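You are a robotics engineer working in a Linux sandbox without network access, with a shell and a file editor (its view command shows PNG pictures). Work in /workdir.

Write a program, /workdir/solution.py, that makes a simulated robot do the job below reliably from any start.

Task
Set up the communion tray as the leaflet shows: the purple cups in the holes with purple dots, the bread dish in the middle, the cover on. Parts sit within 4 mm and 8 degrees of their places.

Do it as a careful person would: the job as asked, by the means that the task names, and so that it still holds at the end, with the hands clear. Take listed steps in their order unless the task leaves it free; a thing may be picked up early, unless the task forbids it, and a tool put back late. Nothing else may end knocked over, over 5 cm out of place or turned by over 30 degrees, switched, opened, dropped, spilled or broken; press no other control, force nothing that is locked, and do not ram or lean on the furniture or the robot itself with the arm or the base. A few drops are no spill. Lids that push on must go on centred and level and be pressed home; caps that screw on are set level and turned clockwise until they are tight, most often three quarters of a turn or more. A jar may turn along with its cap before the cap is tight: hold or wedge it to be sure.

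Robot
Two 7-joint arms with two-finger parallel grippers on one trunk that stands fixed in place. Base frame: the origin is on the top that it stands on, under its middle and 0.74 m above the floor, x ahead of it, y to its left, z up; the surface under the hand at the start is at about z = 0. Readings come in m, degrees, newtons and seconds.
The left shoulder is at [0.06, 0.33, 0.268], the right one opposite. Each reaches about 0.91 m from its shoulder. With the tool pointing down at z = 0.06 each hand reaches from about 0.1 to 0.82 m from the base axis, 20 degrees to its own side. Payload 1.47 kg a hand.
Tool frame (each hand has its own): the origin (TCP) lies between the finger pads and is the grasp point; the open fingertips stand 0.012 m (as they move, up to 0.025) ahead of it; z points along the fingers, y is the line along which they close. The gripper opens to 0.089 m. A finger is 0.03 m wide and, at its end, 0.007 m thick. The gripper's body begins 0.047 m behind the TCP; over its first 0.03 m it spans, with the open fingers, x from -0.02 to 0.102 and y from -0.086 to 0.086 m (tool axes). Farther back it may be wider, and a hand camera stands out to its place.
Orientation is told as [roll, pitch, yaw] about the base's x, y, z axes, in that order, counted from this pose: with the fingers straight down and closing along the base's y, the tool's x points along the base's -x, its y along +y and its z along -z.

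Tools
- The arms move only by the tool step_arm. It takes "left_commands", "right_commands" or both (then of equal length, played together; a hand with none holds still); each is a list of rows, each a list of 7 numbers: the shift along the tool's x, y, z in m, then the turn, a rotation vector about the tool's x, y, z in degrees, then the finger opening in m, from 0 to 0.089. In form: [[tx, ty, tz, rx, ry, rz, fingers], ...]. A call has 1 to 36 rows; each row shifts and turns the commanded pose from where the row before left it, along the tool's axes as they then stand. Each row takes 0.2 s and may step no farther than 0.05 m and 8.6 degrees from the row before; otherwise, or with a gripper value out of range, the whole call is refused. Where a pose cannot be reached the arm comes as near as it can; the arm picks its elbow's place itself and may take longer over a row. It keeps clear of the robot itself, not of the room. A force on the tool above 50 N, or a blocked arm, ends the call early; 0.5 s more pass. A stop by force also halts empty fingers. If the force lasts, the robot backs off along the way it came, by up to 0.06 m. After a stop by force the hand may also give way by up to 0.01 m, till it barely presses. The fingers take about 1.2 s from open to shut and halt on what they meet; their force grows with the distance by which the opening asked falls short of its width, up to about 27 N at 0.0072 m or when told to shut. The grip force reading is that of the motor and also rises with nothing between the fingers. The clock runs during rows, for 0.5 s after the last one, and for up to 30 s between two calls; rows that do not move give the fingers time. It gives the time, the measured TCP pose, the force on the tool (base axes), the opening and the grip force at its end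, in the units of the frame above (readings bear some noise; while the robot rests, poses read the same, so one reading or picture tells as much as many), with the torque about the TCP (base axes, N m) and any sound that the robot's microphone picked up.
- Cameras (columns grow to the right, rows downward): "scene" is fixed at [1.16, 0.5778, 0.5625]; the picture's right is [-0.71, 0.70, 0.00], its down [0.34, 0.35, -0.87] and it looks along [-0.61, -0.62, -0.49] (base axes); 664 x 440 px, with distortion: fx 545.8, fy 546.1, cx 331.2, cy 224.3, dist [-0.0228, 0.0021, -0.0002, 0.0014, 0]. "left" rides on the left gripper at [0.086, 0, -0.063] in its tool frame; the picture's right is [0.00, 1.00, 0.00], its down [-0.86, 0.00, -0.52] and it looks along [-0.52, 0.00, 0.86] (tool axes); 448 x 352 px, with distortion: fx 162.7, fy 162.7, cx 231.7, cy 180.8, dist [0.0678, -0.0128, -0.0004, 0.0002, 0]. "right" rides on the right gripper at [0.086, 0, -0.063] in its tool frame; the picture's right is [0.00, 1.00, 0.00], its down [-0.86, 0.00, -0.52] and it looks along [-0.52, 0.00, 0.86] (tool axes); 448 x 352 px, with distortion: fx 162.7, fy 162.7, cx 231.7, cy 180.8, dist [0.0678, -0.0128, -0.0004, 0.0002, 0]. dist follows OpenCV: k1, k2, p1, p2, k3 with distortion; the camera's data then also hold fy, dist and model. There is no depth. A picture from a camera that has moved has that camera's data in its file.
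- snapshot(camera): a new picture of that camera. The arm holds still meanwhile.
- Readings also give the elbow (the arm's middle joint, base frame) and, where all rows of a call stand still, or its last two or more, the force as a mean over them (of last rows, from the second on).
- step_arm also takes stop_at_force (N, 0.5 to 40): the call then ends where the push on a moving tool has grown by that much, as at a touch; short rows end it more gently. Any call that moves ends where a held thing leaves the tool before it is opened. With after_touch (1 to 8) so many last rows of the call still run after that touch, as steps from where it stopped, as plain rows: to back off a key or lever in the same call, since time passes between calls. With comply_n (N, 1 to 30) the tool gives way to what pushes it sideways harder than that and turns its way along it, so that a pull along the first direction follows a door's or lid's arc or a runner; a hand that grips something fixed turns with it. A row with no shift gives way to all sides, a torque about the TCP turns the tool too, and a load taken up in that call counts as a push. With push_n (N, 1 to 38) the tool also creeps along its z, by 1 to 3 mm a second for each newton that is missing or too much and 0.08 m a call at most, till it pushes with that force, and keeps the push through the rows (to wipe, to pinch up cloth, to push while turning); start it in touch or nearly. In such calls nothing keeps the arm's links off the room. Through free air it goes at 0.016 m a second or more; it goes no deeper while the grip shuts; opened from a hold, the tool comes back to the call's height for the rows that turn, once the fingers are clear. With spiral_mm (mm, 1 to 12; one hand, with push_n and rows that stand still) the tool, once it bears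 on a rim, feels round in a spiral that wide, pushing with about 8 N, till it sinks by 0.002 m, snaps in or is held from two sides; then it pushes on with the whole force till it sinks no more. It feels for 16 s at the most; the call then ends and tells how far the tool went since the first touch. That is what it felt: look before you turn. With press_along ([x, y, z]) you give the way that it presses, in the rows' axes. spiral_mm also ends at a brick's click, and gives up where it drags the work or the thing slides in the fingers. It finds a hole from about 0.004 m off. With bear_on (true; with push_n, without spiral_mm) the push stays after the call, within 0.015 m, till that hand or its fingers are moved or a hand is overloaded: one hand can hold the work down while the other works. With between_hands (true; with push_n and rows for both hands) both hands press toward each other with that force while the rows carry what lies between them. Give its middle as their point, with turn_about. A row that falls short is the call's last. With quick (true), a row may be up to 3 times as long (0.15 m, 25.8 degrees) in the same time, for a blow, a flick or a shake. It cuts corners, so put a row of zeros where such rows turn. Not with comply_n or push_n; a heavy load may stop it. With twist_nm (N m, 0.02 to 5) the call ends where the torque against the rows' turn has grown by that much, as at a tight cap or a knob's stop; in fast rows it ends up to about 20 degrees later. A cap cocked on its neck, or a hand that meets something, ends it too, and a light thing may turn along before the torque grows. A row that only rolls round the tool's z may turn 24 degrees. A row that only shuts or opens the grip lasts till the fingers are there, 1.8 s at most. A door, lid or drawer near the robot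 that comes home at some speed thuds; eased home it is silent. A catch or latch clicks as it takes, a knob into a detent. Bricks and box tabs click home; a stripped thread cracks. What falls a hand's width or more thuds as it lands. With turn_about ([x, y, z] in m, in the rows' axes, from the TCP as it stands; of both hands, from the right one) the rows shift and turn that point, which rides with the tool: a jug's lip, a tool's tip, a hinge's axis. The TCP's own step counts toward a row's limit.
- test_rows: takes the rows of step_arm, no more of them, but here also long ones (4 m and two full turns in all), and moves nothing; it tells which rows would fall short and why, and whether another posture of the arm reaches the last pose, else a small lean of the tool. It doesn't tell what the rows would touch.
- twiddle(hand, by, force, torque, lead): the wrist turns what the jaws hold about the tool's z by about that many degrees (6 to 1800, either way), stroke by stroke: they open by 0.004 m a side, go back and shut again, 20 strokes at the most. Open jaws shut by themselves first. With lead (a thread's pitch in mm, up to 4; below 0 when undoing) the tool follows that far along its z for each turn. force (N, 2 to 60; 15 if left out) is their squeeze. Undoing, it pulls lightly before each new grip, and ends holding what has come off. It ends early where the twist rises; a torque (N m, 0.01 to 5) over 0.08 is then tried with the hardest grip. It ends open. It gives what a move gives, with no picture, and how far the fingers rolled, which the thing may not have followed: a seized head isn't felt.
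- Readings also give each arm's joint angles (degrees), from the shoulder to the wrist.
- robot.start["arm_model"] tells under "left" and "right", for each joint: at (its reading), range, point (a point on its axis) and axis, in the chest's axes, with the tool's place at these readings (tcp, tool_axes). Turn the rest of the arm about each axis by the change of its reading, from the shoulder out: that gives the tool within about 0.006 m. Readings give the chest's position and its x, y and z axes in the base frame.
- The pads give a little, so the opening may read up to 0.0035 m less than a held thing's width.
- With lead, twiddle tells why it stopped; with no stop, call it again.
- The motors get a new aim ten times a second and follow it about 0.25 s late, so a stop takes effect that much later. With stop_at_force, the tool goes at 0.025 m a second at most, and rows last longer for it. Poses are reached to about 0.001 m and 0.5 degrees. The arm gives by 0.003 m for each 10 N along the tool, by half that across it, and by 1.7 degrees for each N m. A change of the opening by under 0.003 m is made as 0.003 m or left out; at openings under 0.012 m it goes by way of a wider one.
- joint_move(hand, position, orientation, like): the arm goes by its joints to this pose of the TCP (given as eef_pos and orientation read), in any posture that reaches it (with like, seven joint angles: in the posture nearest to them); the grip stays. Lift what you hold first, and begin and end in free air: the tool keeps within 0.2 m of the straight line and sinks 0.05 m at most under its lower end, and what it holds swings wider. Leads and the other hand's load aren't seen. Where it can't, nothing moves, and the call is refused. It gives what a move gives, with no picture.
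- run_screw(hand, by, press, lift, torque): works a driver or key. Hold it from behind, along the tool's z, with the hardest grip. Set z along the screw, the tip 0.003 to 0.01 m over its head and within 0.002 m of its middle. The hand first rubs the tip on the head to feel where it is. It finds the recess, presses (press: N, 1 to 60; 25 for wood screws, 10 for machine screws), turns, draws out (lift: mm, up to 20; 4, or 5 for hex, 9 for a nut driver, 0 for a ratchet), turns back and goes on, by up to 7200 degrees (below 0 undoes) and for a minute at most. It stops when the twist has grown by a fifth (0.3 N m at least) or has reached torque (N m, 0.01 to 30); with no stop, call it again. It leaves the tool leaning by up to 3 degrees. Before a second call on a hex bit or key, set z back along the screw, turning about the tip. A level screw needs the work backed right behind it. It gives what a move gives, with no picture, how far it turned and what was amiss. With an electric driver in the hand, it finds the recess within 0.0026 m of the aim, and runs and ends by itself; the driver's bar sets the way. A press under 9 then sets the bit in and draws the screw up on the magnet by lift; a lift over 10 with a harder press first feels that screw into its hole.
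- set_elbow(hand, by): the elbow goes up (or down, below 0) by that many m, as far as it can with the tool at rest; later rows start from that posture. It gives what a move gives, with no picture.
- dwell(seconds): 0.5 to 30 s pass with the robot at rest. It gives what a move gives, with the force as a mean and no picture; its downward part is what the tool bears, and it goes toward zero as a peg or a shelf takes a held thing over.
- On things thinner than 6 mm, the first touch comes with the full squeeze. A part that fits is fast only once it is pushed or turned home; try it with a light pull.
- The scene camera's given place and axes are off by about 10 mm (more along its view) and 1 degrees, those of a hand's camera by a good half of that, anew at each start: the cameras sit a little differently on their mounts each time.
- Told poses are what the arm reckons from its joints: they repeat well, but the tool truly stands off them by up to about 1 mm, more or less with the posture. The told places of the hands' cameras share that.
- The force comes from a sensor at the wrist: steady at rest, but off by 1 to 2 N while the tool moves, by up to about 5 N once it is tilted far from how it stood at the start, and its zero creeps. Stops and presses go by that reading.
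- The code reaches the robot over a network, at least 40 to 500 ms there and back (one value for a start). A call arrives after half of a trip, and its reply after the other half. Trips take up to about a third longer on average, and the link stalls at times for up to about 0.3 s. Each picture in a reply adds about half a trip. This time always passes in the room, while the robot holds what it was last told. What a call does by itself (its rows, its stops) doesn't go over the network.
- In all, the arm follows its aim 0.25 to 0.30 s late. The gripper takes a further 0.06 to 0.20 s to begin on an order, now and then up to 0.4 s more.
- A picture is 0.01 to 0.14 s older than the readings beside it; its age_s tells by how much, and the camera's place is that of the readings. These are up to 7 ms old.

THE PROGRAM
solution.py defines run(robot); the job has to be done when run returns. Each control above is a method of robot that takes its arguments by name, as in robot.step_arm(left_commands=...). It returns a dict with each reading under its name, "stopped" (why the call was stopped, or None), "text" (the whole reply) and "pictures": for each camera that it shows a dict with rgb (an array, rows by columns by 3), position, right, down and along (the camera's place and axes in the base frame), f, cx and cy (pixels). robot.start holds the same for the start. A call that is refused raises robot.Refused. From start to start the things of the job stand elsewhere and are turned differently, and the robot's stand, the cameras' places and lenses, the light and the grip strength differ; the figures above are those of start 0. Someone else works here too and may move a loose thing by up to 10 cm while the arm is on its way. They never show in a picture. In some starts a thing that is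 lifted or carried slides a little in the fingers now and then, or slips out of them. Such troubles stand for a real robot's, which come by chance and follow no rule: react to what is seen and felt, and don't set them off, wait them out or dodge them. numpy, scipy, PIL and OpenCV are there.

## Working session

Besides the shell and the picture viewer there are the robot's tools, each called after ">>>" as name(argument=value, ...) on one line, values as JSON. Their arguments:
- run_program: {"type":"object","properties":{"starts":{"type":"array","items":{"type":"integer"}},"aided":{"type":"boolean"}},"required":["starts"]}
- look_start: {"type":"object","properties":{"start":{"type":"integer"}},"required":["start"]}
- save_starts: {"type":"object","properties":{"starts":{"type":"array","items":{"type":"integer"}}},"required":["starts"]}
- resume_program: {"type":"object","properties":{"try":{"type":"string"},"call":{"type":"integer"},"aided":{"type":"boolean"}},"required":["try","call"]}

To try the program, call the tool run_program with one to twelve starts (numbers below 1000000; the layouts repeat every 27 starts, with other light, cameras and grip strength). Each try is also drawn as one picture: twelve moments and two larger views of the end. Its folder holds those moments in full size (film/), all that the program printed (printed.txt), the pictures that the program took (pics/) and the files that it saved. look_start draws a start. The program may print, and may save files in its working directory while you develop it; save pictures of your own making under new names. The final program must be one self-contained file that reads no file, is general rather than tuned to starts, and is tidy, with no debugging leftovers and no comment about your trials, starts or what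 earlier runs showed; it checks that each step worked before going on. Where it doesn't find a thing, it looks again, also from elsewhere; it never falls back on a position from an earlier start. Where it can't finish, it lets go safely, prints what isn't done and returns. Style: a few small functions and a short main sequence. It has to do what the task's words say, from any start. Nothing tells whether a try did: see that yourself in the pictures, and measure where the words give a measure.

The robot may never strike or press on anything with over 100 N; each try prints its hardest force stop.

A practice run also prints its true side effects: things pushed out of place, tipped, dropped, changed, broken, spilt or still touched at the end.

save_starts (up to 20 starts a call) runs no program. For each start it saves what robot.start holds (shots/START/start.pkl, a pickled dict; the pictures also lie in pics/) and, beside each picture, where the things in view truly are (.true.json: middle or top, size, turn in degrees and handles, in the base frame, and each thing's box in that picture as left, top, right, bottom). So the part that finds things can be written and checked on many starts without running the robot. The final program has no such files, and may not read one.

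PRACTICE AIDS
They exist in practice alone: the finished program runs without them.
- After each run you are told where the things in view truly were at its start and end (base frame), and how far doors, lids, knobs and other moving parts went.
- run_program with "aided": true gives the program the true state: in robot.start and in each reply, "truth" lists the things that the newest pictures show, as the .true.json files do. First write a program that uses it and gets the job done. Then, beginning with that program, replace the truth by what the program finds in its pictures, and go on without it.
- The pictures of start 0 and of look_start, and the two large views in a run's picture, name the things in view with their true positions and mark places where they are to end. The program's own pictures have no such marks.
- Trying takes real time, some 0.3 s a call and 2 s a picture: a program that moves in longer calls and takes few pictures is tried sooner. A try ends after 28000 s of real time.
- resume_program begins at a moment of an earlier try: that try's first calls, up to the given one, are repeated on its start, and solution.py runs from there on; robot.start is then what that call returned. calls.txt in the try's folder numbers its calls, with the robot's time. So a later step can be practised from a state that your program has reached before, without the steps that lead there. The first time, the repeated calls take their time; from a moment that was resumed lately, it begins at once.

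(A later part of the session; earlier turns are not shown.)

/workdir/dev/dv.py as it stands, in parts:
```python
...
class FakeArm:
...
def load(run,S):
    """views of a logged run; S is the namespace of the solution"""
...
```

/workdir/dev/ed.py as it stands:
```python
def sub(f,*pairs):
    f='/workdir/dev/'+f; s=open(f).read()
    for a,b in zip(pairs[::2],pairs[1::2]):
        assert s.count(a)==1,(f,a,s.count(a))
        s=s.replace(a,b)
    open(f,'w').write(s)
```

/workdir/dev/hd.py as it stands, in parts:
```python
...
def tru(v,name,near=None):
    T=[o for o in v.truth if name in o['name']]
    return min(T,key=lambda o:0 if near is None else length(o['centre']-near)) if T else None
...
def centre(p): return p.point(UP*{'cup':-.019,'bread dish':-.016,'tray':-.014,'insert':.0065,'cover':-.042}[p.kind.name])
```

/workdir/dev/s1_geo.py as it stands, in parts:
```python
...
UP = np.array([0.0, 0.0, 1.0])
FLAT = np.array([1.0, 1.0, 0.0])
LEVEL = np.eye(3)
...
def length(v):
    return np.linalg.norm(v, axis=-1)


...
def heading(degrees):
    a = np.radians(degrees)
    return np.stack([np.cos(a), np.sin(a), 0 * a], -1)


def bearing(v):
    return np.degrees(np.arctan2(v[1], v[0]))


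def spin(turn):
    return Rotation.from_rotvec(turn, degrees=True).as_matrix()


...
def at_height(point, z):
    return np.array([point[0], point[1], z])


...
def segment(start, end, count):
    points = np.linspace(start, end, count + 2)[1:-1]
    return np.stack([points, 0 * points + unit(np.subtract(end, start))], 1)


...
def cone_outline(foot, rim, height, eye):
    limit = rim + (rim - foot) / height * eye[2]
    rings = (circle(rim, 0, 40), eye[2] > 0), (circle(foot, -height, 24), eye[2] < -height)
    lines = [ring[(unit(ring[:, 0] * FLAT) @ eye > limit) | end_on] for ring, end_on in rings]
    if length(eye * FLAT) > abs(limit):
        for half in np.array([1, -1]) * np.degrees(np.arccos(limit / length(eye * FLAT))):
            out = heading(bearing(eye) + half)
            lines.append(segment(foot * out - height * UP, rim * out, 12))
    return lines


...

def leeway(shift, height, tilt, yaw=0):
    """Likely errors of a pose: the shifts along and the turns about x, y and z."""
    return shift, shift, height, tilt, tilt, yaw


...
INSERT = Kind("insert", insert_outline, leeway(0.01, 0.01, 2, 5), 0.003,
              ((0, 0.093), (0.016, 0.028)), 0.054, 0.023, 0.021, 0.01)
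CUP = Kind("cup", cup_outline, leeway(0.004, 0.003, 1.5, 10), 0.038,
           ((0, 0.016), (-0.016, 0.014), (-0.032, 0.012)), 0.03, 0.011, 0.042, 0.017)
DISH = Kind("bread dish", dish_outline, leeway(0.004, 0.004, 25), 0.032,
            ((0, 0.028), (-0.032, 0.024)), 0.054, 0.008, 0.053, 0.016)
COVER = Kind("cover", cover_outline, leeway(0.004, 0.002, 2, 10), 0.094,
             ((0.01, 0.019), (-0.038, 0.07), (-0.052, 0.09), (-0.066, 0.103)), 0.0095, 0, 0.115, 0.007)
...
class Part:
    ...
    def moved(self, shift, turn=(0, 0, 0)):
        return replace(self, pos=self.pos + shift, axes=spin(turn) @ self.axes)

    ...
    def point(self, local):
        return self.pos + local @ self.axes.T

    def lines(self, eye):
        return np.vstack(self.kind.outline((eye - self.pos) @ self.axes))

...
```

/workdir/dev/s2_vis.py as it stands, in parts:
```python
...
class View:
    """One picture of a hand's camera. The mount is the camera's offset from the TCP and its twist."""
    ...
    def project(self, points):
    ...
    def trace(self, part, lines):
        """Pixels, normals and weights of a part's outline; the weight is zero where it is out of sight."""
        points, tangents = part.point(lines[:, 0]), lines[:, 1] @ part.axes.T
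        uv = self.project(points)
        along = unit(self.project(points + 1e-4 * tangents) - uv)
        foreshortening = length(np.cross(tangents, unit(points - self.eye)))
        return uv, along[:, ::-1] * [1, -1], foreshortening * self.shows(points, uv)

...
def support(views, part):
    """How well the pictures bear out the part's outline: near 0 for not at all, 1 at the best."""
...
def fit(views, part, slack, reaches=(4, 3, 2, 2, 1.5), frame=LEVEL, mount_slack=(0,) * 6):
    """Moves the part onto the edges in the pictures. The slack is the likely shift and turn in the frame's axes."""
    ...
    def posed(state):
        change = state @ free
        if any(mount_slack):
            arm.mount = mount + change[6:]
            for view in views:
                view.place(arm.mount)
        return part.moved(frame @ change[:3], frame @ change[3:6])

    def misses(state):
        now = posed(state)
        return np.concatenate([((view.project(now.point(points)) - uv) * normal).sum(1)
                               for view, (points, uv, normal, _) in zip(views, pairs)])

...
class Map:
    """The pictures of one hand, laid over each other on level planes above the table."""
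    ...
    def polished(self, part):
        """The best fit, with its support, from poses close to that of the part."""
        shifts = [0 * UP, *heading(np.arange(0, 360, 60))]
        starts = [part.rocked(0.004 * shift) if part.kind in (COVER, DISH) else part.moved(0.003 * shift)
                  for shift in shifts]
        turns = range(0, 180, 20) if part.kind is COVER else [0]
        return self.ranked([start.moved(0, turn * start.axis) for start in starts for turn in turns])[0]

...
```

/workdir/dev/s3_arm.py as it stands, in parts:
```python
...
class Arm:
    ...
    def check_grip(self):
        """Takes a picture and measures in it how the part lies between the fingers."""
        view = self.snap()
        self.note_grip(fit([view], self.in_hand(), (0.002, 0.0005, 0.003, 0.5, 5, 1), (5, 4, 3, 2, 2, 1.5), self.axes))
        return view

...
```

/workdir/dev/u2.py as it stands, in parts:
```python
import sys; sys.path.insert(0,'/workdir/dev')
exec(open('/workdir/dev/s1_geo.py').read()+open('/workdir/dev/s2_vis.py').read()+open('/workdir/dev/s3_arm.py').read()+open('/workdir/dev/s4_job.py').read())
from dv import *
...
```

View /workdir/v/a.png

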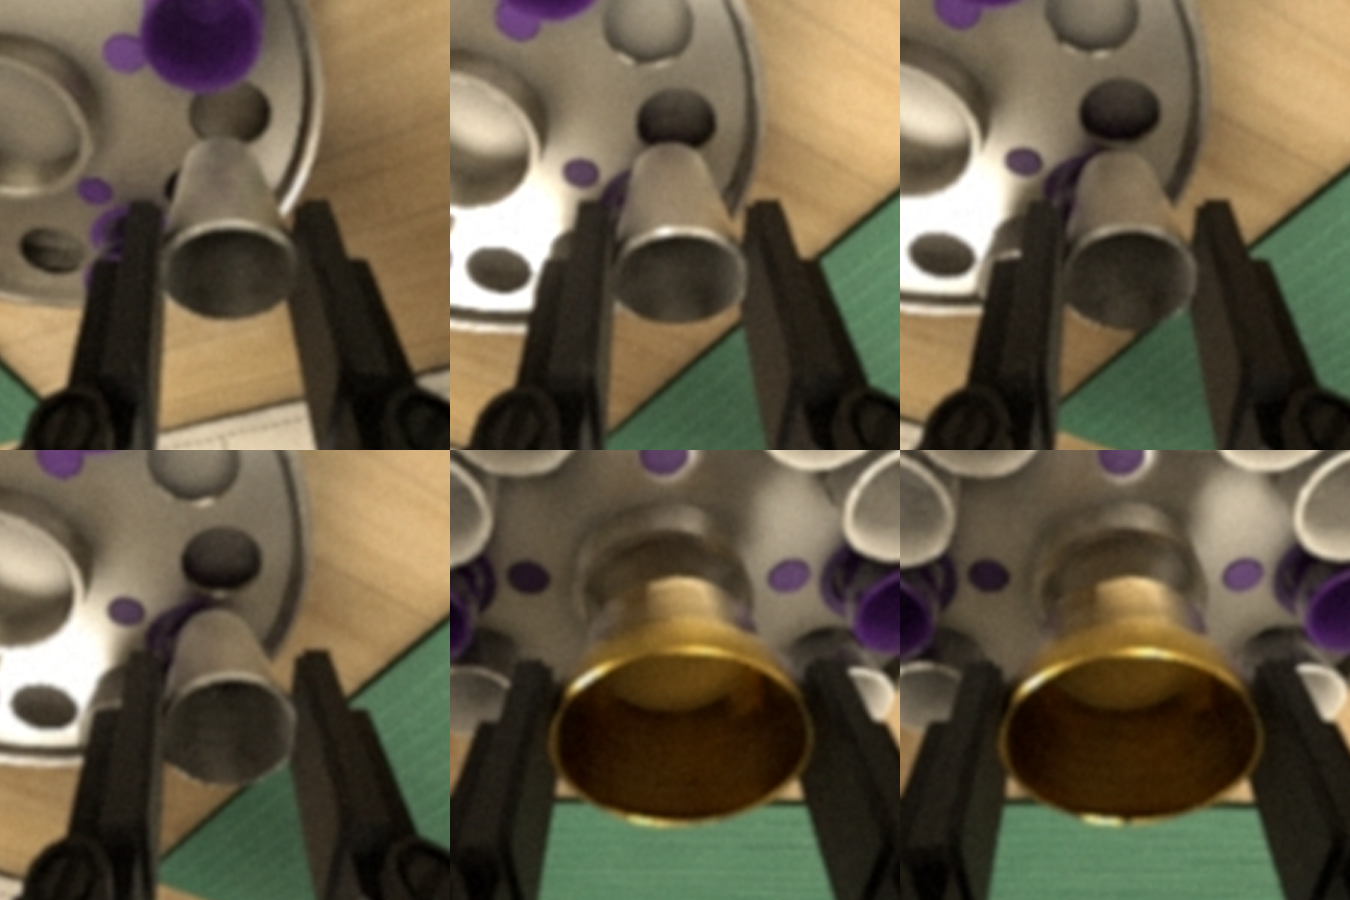

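```bash
cd /workdir; cat > dev/u25.py <<'E'
# dataset of picks and in-hand views
exec(open('/workdir/dev/hd.py').read())
import re
D=[]
for d in sorted(glob.glob('/workdir/runs/018_*')):
    run=d.split('/')[-1]; txt=open(d+'/log.txt').read().split('\n')
    V,arms,T=load(run,globals()); B={v.call:v for v in V}
    L=pickle.load(open(d+'/log.pkl','rb'))
    cur=None
    for l in txt:
        m=re.search(r'pick.fit \[\[v(\d+) v(\d+) v(\d+)\]\] -> <(\w*) ([a-z ]+) \[([^\]]+)\] t(\d+) b(-?\d+)',l)
        if m:
            cur=None
            if 'FALSE' in l: continue
            cur=dict(run=run,views=[B[int(m.group(i))] for i in (1,2,3)],colour=m.group(4),name=m.group(5),mid=np.array(m.group(6).split(),float),tilt=int(m.group(7)),b=int(m.group(8)),hand=[])
            D.append(cur)
        m=re.search(r'#(\d+)   grip',l)
        if m and cur and 'grip' not in cur:
            o=L[int(m.group(1))-1][2]; a=FakeArm(o,cur['views'][0].arm.name); cur['grip']=(a.pos,a.axes)
        m=re.search(r'check_grip.fit \[\[v(\d+)\]',l)
        if m and cur: cur['hand'].append(B[int(m.group(1))])
class A: pass
for c in D:
    for v in c['views']+c['hand']:
        if not isinstance(v.arm,dict): v.arm=dict(mount=v.arm.mount,grey=v.arm.grey,name=v.arm.name)
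out=[{**c,'views':[v.__dict__ for v in c['views']],'hand':[v.__dict__ for v in c['hand'][:1]]} for c in D]
for c in out:
    for v in c['views']+c['hand']:
        for k in ('tone','grain','hue'): v.pop(k,None)
pickle.dump(out,open('/workdir/dev/picks.pkl','wb')); print(len(out))
E
time python3 dev/u25.py; ls -la dev/picks.pkl
```

```text
bash:  4720 Killed                     python3 dev/u25.py

real	1m55.252s
user	0m12.595s
sys	0m40.988s
ls: cannot access 'dev/picks.pkl': No such file or directory
```

```bash
cd /workdir; free -g | head -2; df -h . | tail -1; cat > dev/u25.py <<'E'
# dataset of picks and in-hand views
exec(open('/workdir/dev/hd.py').read())
import re
def light(run):
    L=pickle.load(open(f'/workdir/runs/{run}/log.pkl','rb')); st=dict(L[0][2]); M={}; B={}
    for i,(name,k,out) in enumerate(L[1:],1):
        if name=='snapshot':
            a=FakeArm(st,k['camera']); B[i]=dict(pos=a.pos,axes=a.axes,gap=a.gap,mount=M[k['camera']][0],grey=M[k['camera']][1],name=k['camera'],picture=out['pictures'][k['camera']],truth=out.get('truth'),call=i)
        elif name=='mount': M[k]=out
        else: st.update(out)
    return L,B
if __name__=='__main__':
  D=[]
  for d in sorted(glob.glob('/workdir/runs/018_*')):
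    run=d.split('/')[-1]; txt=open(d+'/log.txt').read().split('\n')
    L,B=light(run)
    cur=None
    for l in txt:
        m=re.search(r'pick.fit \[\[v(\d+) v(\d+) v(\d+)\]\] -> <(\w*) ([a-z ]+) \[([^\]]+)\] t(\d+) b(-?\d+)',l)
        if m:
            cur=None
            if 'FALSE' in l: continue
            cur=dict(run=run,views=[B[int(m.group(i))] for i in (1,2,3)],colour=m.group(4),name=m.group(5),mid=np.array(m.group(6).split(),float),tilt=int(m.group(7)),b=int(m.group(8)),hand=[])
            D.append(cur)
        m=re.search(r'#(\d+)   grip',l)
        if m and cur and 'grip' not in cur:
            o=L[int(m.group(1))-1][2]; a=FakeArm(o,cur['views'][0]['name']); cur['grip']=(a.pos,a.axes)
        m=re.search(r'check_grip.fit \[\[v(\d+)\]',l)
        if m and cur: cur['hand'].append(B[int(m.group(1))])
  pickle.dump(D,open('/workdir/dev/picks.pkl','wb')); print(len(D))
E
time python3 dev/u25.py; ls -la dev/picks.pkl
```

```text
               total        used        free      shared  buff/cache   available
Mem:               3           0           3           0           0           3
/dev/vda        252G  4.8G   77G   6% /
148
-rw-r--r-- 1 agent agent 270952268 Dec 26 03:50 dev/picks.pkl
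real	0m3.931s
user	0m1.132s
sys	0m0.983s
```

```bash
cd /workdir/dev; cp -r /workdir/dev /tmp/dev_bak_018 2>/dev/null; rm -f /tmp/dev_bak_018/*.pkl; python3 - <<'E'
from ed import sub
sub('s1_geo.py','''        for half in np.array([1, -1]) * np.degrees(np.arccos(limit / length(eye * FLAT))):
            out = heading(bearing(eye) + half)
            lines.append(segment(foot * out - height * UP, rim * out, 12))
''','''        for side in (1, -1):
            out = heading(bearing(eye) + side * np.degrees(np.arccos(limit / length(eye * FLAT))))
            lines.append(segment(*[rim * out, foot * out - height * UP][::-side], 12))
''','''def leeway(shift, height, tilt, yaw=0):
    """Likely errors of a pose: the shifts along and the turns about x, y and z."""
    return shift, shift, height, tilt, tilt, yaw
''','''def leeway(shift, height, tilt, yaw=0, swell=0):
    """Likely errors: the shifts along and the turns about x, y and z, and the pixels by which the outline swells."""
    return shift, shift, height, tilt, tilt, yaw, swell
''')
sub('s2_vis.py','arm.mount = mount + change[6:]','arm.mount = mount + change[7:]',
'''        return np.concatenate([((view.project(now.point(points)) - uv) * normal).sum(1)
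                               for view, (points, uv, normal, _) in zip(views, pairs)])''',
'''        return np.concatenate([((view.project(now.point(points)) - uv) * normal).sum(1) + (state @ free)[6]
                               for view, (points, uv, normal, _) in zip(views, pairs)])''')
sub('s3_arm.py','(0.002, 0.0005, 0.003, 0.5, 5, 1)','(0.002, 0.0005, 0.003, 0.5, 5, 1, 0)')
E
cat > u26.py <<'E'
exec(open('/workdir/dev/hd.py').read())
from types import SimpleNamespace as NS
D=pickle.load(open('/workdir/dev/picks.pkl','rb'))
def mk(b):
    v=View(NS(**b),b['picture']); v.truth=b['truth']; v.call=b['call']; return v
KIND={'cup':CUP,'bread dish':DISH}
def err(v,p):
    o=tru(v,p.kind.name.split()[-1],p.middle); return centre(p)-o['centre'],o
if __name__=='__main__':
  # check normal signs
  v=mk(D[3]['views'][2]); p=Part(CUP,D[3]['mid']+.019*UP,LEVEL); uv,n,w=v.trace(p,p.lines(v.eye)); print(np.sign(((uv-v.project(p.middle))*n).sum(1)).astype(int))
  R={}
  for c in D:
    if c['name'] not in KIND or c['tilt']>30: continue
    k=KIND[c['name']]; vs=[mk(b) for b in c['views']]
    p0=Part(k,c['mid']+k.foot/2*UP,LEVEL,c['colour'])
    if k is DISH: p0=fit(vs,p0,k.slack)
    for sw in (0,1):
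        p=fit(vs,p0,k.slack[:6]+(sw,),(5,4,3,2,1.5)); e,o=err(vs[2],p)
        R.setdefault((c['colour'],sw),[]).append(np.r_[(e*1000)@vs[2].tool*[1,1,-1],p.tilt-o['tilt']])
  for k,e in sorted(R.items()): e=np.array(e); print(k,len(e),'mean',e.mean(0).round(1),'sd',e.std(0).round(1),'max',abs(e).max(0).round(1))
E
python3 u26.py
```

```text
[-1 -1 -1 -1 -1 -1 -1 -1 -1 -1 -1 -1 -1 -1 -1 -1 -1 -1 -1 -1 -1 -1 -1 -1 -1 -1 -1 -1 -1 -1 -1 -1 -1 -1 -1 -1 -1 -1 -1 -1 -1 -1 -1 -1 -1 -1 -1 -1 -1 -1 -1 -1 -1 -1 -1 -1 -1 -1 -1 -1 -1 -1 -1 -1 -1 -1
 -1 -1 -1 -1 -1 -1 -1]
('gold', 0) 7 mean [ 0.1 -0.3  0.   0.2] sd [0.3 0.5 1.  1.6] max [0.7 1.  1.5 2.2]
('gold', 1) 7 mean [ 0.2 -0.3  0.2  0.2] sd [0.3 0.5 1.1 1.7] max [0.8 0.9 1.8 2.6]
('purple', 0) 36 mean [-0.4  0.  -0.8  1.1] sd [0.7 0.6 1.1 0.5] max [2.6 1.  2.9 2.6]
('purple', 1) 36 mean [0.2 0.  0.3 1.3] sd [0.6 0.6 1.1 0.4] max [1.6 1.1 2.9 2.6]
('white', 0) 58 mean [ 0.4 -0.1  2.1  1.3] sd [0.5 0.5 1.4 0.5] max [1.7 1.7 4.2 2.3]
('white', 1) 58 mean [-0.1 -0.   1.   1.2] sd [0.5 0.5 1.5 0.5] max [1.3 1.7 3.8 2.5]
```

```bash
cd /workdir/dev; cat > u27.py <<'E'
__name__='x'; exec(open('/workdir/dev/u26.py').read())
R={};Z={}
VAR={'prior':None,'old':(.002,.0005,.003,.5,5,1,0),'sw':(.002,.0005,.003,.5,5,1,1),'sw.tight':(.0005,.0002,.002,.3,3,1,2),'sw.tighter':(.0002,.0002,.001,.3,2,1,2),'sw.ztight':(.002,.0002,.0003,.3,3,1,2)}
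for c in D:
    if c['name'] not in KIND or c['tilt']>30 or not c['hand']: continue
    k=KIND[c['name']]; vs=[mk(b) for b in c['views']]; h=mk(c['hand'][0])
    p0=Part(k,c['mid']+k.foot/2*UP,LEVEL,c['colour'])
    if k is DISH: p0=fit(vs,p0,k.slack)
    p=fit(vs,p0,k.slack[:6]+(1,),(5,4,3,2,1.5)); e,o=err(vs[2],p)
    Z.setdefault((c['run'],c['views'][0]['name']),[]).append(f"{e[2]*1000:.1f}{c['colour'][0]}")
    for snap in (0,1):
        if snap and k is CUP: p=fit(vs,Part(k,at_height(p.pos,o['centre'][2]+.019),LEVEL),leeway(.004,0,0,0,1),(3,2,1.5))
        gp,ga=c['grip']; loc=(p.pos-gp)@ga; loc[1]=0
        pr=replace(p,pos=h.tcp+h.tool@loc,axes=h.tool@ga.T@p.axes)
        for n,s in VAR.items():
            q=fit([h],pr,s,(5,4,3,2,2,1.5),h.tool) if s else pr
            e2,o2=err(h,q)
            R.setdefault((k.name,snap,n),[]).append(np.r_[(e2*1000)@h.tool*[1,1,-1],q.tilt-o2['tilt']])
for k,z in Z.items(): print(k,*z)
for k,e in sorted(R.items()): e=np.array(e); print(k,len(e),'mean',e.mean(0).round(1),'sd',e.std(0).round(1),'max',abs(e).max(0).round(1))
E
python3 u27.py
```

```text
('018_start1', 'left') -0.3p -0.8p 0.8w 0.4w -0.1w 0.9w
('018_start1', 'right') -0.2p -1.2p -1.0w 3.2w 0.9w 0.9w -0.7g
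('018_start10', 'left') -0.3p 0.1p -0.3p -0.6w 0.7w 1.3w -0.7w
('018_start10', 'right') 0.9p 0.3p 0.6w 2.1w 2.0w 1.6w 1.5g
('018_start11', 'left') -0.5p -0.5p 0.6w 1.5w 1.5w -0.0w
('018_start11', 'right') 1.2p 0.4p 1.0w 2.7w 1.8w 2.0w 0.5g
('018_start12', 'left') 1.0p 0.5p -0.6w 0.9w 0.8w 0.8w
('018_start12', 'right') 0.8p 0.0p 3.4w 0.8w 1.3w 0.7w 0.4g
('018_start14', 'left') 1.3p 0.5p
('018_start14', 'right') 2.3p
('018_start15', 'left') 1.2p -0.7p
('018_start15', 'right') -1.5p
('018_start16', 'left') 1.2p 1.8p 1.4w 1.0w 0.8w -0.2w
('018_start16', 'right') 0.6p 1.8p 3.2w 2.9w 1.3w 2.7w 2.0w 1.8g
('018_start6', 'left') 2.2p 1.5p 2.5w 2.1w 2.6w 1.9w
('018_start6', 'right') -0.1p 0.4p 3.4w 3.8w 2.2w 1.7w -1.1g
('018_start8', 'left') -1.7p -2.1p -2.4w -3.6w -0.9w -2.7w
('018_start8', 'right') -0.2p -0.3p 0.3w 1.3w 0.8w 2.5w -0.7g
('bread dish', 0, 'old') 7 mean [-1.8 -0.  -1.2 -0.8] sd [0.7 0.4 0.7 1.1] max [2.7 0.6 1.8 2.6]
('bread dish', 0, 'prior') 7 mean [-0.2 -0.4  0.5 -1.1] sd [0.3 0.3 1.2 0.8] max [0.6 0.9 2.3 2.5]
('bread dish', 0, 'sw') 7 mean [-2.1 -0.1 -1.1 -0. ] sd [0.3 0.3 0.9 0.8] max [2.8 0.6 2.1 1.3]
('bread dish', 0, 'sw.tight') 7 mean [-0.1 -0.4  0.2 -1. ] sd [0.3 0.3 1.  0.8] max [0.5 0.9 2.  1.9]
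('bread dish', 0, 'sw.tighter') 7 mean [-0.1 -0.4  0.2 -1. ] sd [0.3 0.3 0.9 0.8] max [0.5 0.9 2.1 2.2]
('bread dish', 0, 'sw.ztight') 7 mean [ 0.1 -0.4  0.4 -1. ] sd [0.7 0.3 1.2 0.8] max [1.5 1.  2.3 2.2]
('bread dish', 1, 'old') 7 mean [-1.8 -0.  -1.2 -0.8] sd [0.7 0.4 0.7 1.1] max [2.7 0.6 1.8 2.6]
('bread dish', 1, 'prior') 7 mean [-0.2 -0.4  0.5 -1.1] sd [0.3 0.3 1.2 0.8] max [0.6 0.9 2.3 2.5]
('bread dish', 1, 'sw') 7 mean [-2.1 -0.1 -1.1 -0. ] sd [0.3 0.3 0.9 0.8] max [2.8 0.6 2.1 1.3]
('bread dish', 1, 'sw.tight') 7 mean [-0.1 -0.4  0.2 -1. ] sd [0.3 0.3 1.  0.8] max [0.5 0.9 2.  1.9]
('bread dish', 1, 'sw.tighter') 7 mean [-0.1 -0.4  0.2 -1. ] sd [0.3 0.3 0.9 0.8] max [0.5 0.9 2.1 2.2]
('bread dish', 1, 'sw.ztight') 7 mean [ 0.1 -0.4  0.4 -1. ] sd [0.7 0.3 1.2 0.8] max [1.5 1.  2.3 2.2]
('cup', 0, 'old') 92 mean [-0.7  0.1 -1.   0.6] sd [0.7 0.6 1.1 1.7] max [2.6 1.6 3.6 3.6]
('cup', 0, 'prior') 92 mean [ 0.   0.   0.7 -0.2] sd [0.6 0.6 1.4 0.9] max [1.5 1.5 4.  2.2]
('cup', 0, 'sw') 92 mean [ 0.3  0.1 -0.   0.4] sd [0.7 0.6 1.1 1.6] max [2.  1.6 3.6 3.2]
('cup', 0, 'sw.tight') 92 mean [0.6 0.1 0.2 0.3] sd [0.6 0.6 1.1 1.6] max [2.3 1.4 3.4 3.7]
('cup', 0, 'sw.tighter') 92 mean [0.5 0.1 0.3 0.2] sd [0.6 0.6 1.1 1.5] max [2.  1.4 3.4 3.3]
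('cup', 0, 'sw.ztight') 92 mean [1.1 0.1 0.7 0.4] sd [1.1 0.6 1.4 1.6] max [5.  1.4 4.  3.5]
('cup', 1, 'old') 92 mean [-0.7  0.1 -1.   0.4] sd [0.7 0.6 1.  1.5] max [2.8 1.6 3.5 3.6]
('cup', 1, 'prior') 92 mean [-0.1  0.  -0.1  0. ] sd [0.6 0.5 0.4 0.3] max [1.9 1.5 1.1 1.5]
('cup', 1, 'sw') 92 mean [ 0.   0.1 -0.3  0.3] sd [0.8 0.5 0.7 1.5] max [1.9 1.6 2.4 3.4]
('cup', 1, 'sw.tight') 92 mean [0.4 0.1 0.1 0.2] sd [0.8 0.5 0.8 1.4] max [2.2 1.4 2.2 3.2]
('cup', 1, 'sw.tighter') 92 mean [0.4 0.1 0.1 0.1] sd [0.7 0.5 0.7 1.2] max [2.  1.4 2.1 2.8]
('cup', 1, 'sw.ztight') 92 mean [ 0.2  0.1 -0.1  0.3] sd [1.1 0.5 0.4 1.3] max [4.3 1.4 1.1 3.4]
```

```bash
cd /workdir/dev; cat > u28.py <<'E'
__name__='x'; exec(open('/workdir/dev/u26.py').read())
import time
R={};DS=[]
def regrip(h,pr):
    A=fit([h],pr,leeway(0,.003,0,0,1.5),(5,4,3,2,1.5),h.tool)
    starts=[pr.moved(h.tool@[0,0,z],h.tool@t) for z in (0,.005) for t in ([0,0,0],[0,10,0],[0,-10,0],[6,0,0],[-6,0,0])]
    B=max((fit([h],s,(.001,.0003,.003,3,5,1,1.5),(5,4,3,2,1.5),h.tool) for s in starts),key=lambda p:support([h],p))
    return A,B
for c in D:
    if c['name'] not in KIND or c['tilt']>30 or not c['hand']: continue
    k=KIND[c['name']]; vs=[mk(b) for b in c['views']]
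    p0=Part(k,c['mid']+k.foot/2*UP,LEVEL,c['colour'])
    if k is DISH: p0=fit(vs,p0,k.slack)
    p=fit(vs,p0,k.slack[:6]+(1,),(5,4,3,2,1.5))
    if k is CUP: p=replace(p,axes=LEVEL)
    gp,ga=c['grip']; loc=(p.pos-gp)@ga; loc[1]=0
    for i,b in enumerate(c['hand']):
        h=mk(b); pr=replace(p,pos=h.tcp+h.tool@loc,axes=h.tool@ga.T@p.axes)
        t=time.time(); A,B=regrip(h,pr); t=time.time()-t
        sa,sb=support([h],A),support([h],B)
        E=[np.r_[(err(h,q)[0]*1000)@h.tool*[1,1,-1],q.tilt-err(h,q)[1]['tilt']] for q in (A,B)]
        if i==0:
            for n,e in zip('AB',E): R.setdefault((k.name,n),[]).append(e)
            DS.append((sb-sa,sa))
        if i or sb-sa>.15: print(c['run'],h.call,i,c['colour'],f'{sa:.2f} {sb:.2f}',E[0].round(1),E[1].round(1),'true tilt',err(h,A)[1]['tilt'],f'{t:.2f}s')
DS=np.array(DS); print(np.percentile(DS,[0,5,50,90,95,100],axis=0).T)
for k,e in sorted(R.items()): e=np.array(e); print(k,len(e),'mean',e.mean(0).round(1),'sd',e.std(0).round(1),'max',abs(e).max(0).round(1))
E
python3 u28.py
```

```text
018_start10 669 1 gold 0.69 0.70 [ 0.4 -0.9 -0.3  0.7] [ 0.3 -0.8 -0.5  1. ] true tilt 1 0.06s
018_start10 675 2 gold 0.60 0.65 [ 0.2 -0.9  0.1 -0. ] [-1.   0.  -2.9  1.1] true tilt 2 0.06s
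018_start12 500 1 gold 0.66 0.70 [ 0.  -0.1  0.5 -0.9] [-1.2  0.2 -0.7 -1.2] true tilt 2 0.06s
018_start12 506 2 gold 0.61 0.69 [-0.2 -0.5 -0.2 -0.6] [-1.3 -0.2 -1.5 -1. ] true tilt 2 0.06s
018_start16 484 0 purple 0.40 0.56 [-0.7  0.1 -0.4 -0.1] [-5.1  0.2 -2.3  9.8] true tilt 3 0.06s
018_start16 540 1 white 0.54 0.57 [ 0.9  0.8  1.  -3.3] [ 1.5 -0.   1.  -0.7] true tilt 5 0.06s
018_start16 546 2 white 0.43 0.58 [ 1.9  0.8  1.3 -6.9] [-1.   0.1 -0.3  1.1] true tilt 9 0.06s
018_start16 552 3 white 0.44 0.60 [ 2.6  1.1  1.2 -7.6] [-0.9  0.3 -0.3  1.9] true tilt 10 0.06s
018_start16 558 4 white 0.47 0.61 [ 2.2  1.8  0.8 -7.7] [-1.6  1.1 -0.9  1.8] true tilt 9 0.07s
018_start16 880 1 gold 0.58 0.62 [ 0.2 -1.1  2.  -1.3] [ 0.  -0.7  0.7 -0.3] true tilt 2 0.06s
018_start16 886 2 gold 0.54 0.60 [-0.4 -1.2  2.5 -0.7] [-0.5 -0.9  1.2  0.5] true tilt 2 0.06s
018_start6 314 0 white 0.51 0.69 [ 0.3 -0.8  2.6  0.5] [-0.2 -0.5 -0.8  0.9] true tilt 1 0.06s
[[-0.0097  0.0075  0.0525  0.097   0.1151  0.1735]
 [ 0.3809  0.4508  0.5594  0.6601  0.6638  0.7334]]
('bread dish', 'A') 7 mean [-0.2 -0.4  0.2 -1.1] sd [0.3 0.3 0.9 0.8] max [0.6 0.9 2.  2.5]
('bread dish', 'B') 7 mean [-0.5 -0.2 -0.1  0.1] sd [0.8 0.3 0.9 0.8] max [1.5 0.7 1.4 1.6]
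('cup', 'A') 92 mean [-0.2  0.  -0.8  0. ] sd [0.6 0.5 1.1 0.3] max [1.7 1.5 3.8 1.5]
('cup', 'B') 92 mean [-0.8  0.1 -1.1  1.8] sd [1.5 0.6 1.5 3.4] max [ 5.3  2.2  5.5 12.8]
```

```bash
cd /workdir/dev; cat > u29.py <<'E'
__name__='x'; exec(open('/workdir/dev/u26.py').read())
KIND={'insert':INSERT,'cover':COVER}
for c in D:
    if c['name'] not in KIND or not c['hand']: continue
    k=KIND[c['name']]; vs=[mk(b) for b in c['views']]
    p=Part(k,c['mid']+k.foot/2*UP,spin(UP*c['b']),c['colour'])
    p=Map(vs).polished(p)[1]; p=fit(vs,p,k.slack)
    gp,ga=c['grip']; loc=(p.pos-gp)@ga; loc[1]=0
    h=mk(c['hand'][0]); pr=replace(p,pos=h.tcp+h.tool@loc,axes=h.tool@ga.T@p.axes)
    A=fit([h],pr,leeway(0,.003,0,0,0),(5,4,3,2,1.5),h.tool)
    O=fit([h],pr,(.002,.0005,.003,.5,5,1,0),(5,4,3,2,2,1.5),h.tool)
    starts=[pr.moved(h.tool@[0,0,z],h.tool@t) for z in (0,.005) for t in ([0,0,0],[0,8,0],[0,-8,0])]
    B=max((fit([h],s,(.001,.0003,.003,3,5,1,0),(5,4,3,2,1.5),h.tool) for s in starts),key=lambda p:support([h],p))
    print(c['run'][9:],k.name,*[f"| {support([h],q):.2f} {np.r_[(err(h,q)[0]*1000)@h.tool*[1,1,-1],q.tilt].round(1)}" for q in (A,O,B)],err(h,A)[1]['tilt'])
E
python3 u29.py
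```

```text
1 insert | 0.71 [ 0.7 -0.8  0.9  0.4] | 0.73 [ 0.7 -0.4  1.   0.4] | 0.74 [ 0.7 -0.5  1.   0.4] 0
1 cover | 0.67 [-0.5 -0.5  2.1  0.1] | 0.70 [-1.5  0.2 -0.8  1.6] | 0.72 [-1.  -0.   0.   0.9] 0
10 insert | 0.70 [-0.5 -0.5 -0.1  0.3] | 0.71 [-0.5 -0.3 -0.2  0.3] | 0.71 [-0.5 -0.3 -0.2  0.3] 0
10 cover | 0.60 [ 0.5 -0.2  0.1  0.1] | 0.65 [ 0.2 -0.6  0.6  0.2] | 0.69 [-2.9 -0.4  3.7  4.6] 1
11 insert | 0.68 [ 0.6 -0.1  0.1  0.1] | 0.73 [ 0.5  0.2 -0.1  0.2] | 0.73 [ 0.5  0.2 -0.1  0.3] 0
11 cover | 0.51 [-0.5  0.1  4.7  0.2] | 0.64 [-1.1  0.9  1.7  1.2] | 0.65 [-3.9  0.5  3.   3.4] 1
12 insert | 0.72 [-0.1 -0.6  0.5  0.5] | 0.74 [-0.3 -0.2  0.3  0.6] | 0.74 [-0.3 -0.2  0.3  0.6] 1
12 cover | 0.68 [ 0.2 -0.9  2.1  0.3] | 0.68 [-0.2 -0.8  1.9  0.7] | 0.69 [ 0.  -0.8  2.4  0.4] 1
14 insert | 0.73 [0.9 0.  2.  0.7] | 0.76 [0.7 0.4 1.8 1. ] | 0.76 [0.7 0.3 1.8 1. ] 1
15 insert | 0.67 [ 0.1 -0.6 -0.3  0.4] | 0.76 [ 0.4  0.2 -0.2  0.6] | 0.76 [ 0.4  0.1 -0.2  0.5] 1
16 insert | 0.55 [-1.   1.6 -0.2  0.1] | 0.71 [0.3 1.8 0.8 0.2] | 0.71 [0.3 1.8 0.8 0.2] 1
16 cover | 0.41 [ 0.1 -0.9  2.6  0.5] | 0.67 [-0.6 -0.1  1.4  0.6] | 0.68 [-0.5 -0.2  1.7  0.6] 1
6 insert | 0.69 [0.  0.2 0.3 0.2] | 0.71 [0.  0.7 0.3 0.1] | 0.71 [0.  0.6 0.3 0.2] 0
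6 cover | 0.63 [-0.5  0.   4.4  0.1] | 0.66 [-1.2 -0.3  2.9  1. ] | 0.74 [-3.5 -0.3  5.6  3.9] 1
8 insert | 0.70 [-0.3 -0.3 -0.6  0.4] | 0.71 [-0.2 -0.  -0.5  0.5] | 0.71 [-0.2 -0.  -0.5  0.5] 1
8 cover | 0.24 [ 1.7  0.6 -1.6  0.1] | 0.33 [-0.1  0.1 -2.6  1. ] | 0.65 [-1.8 -1.5  2.4  6.2] 3
```

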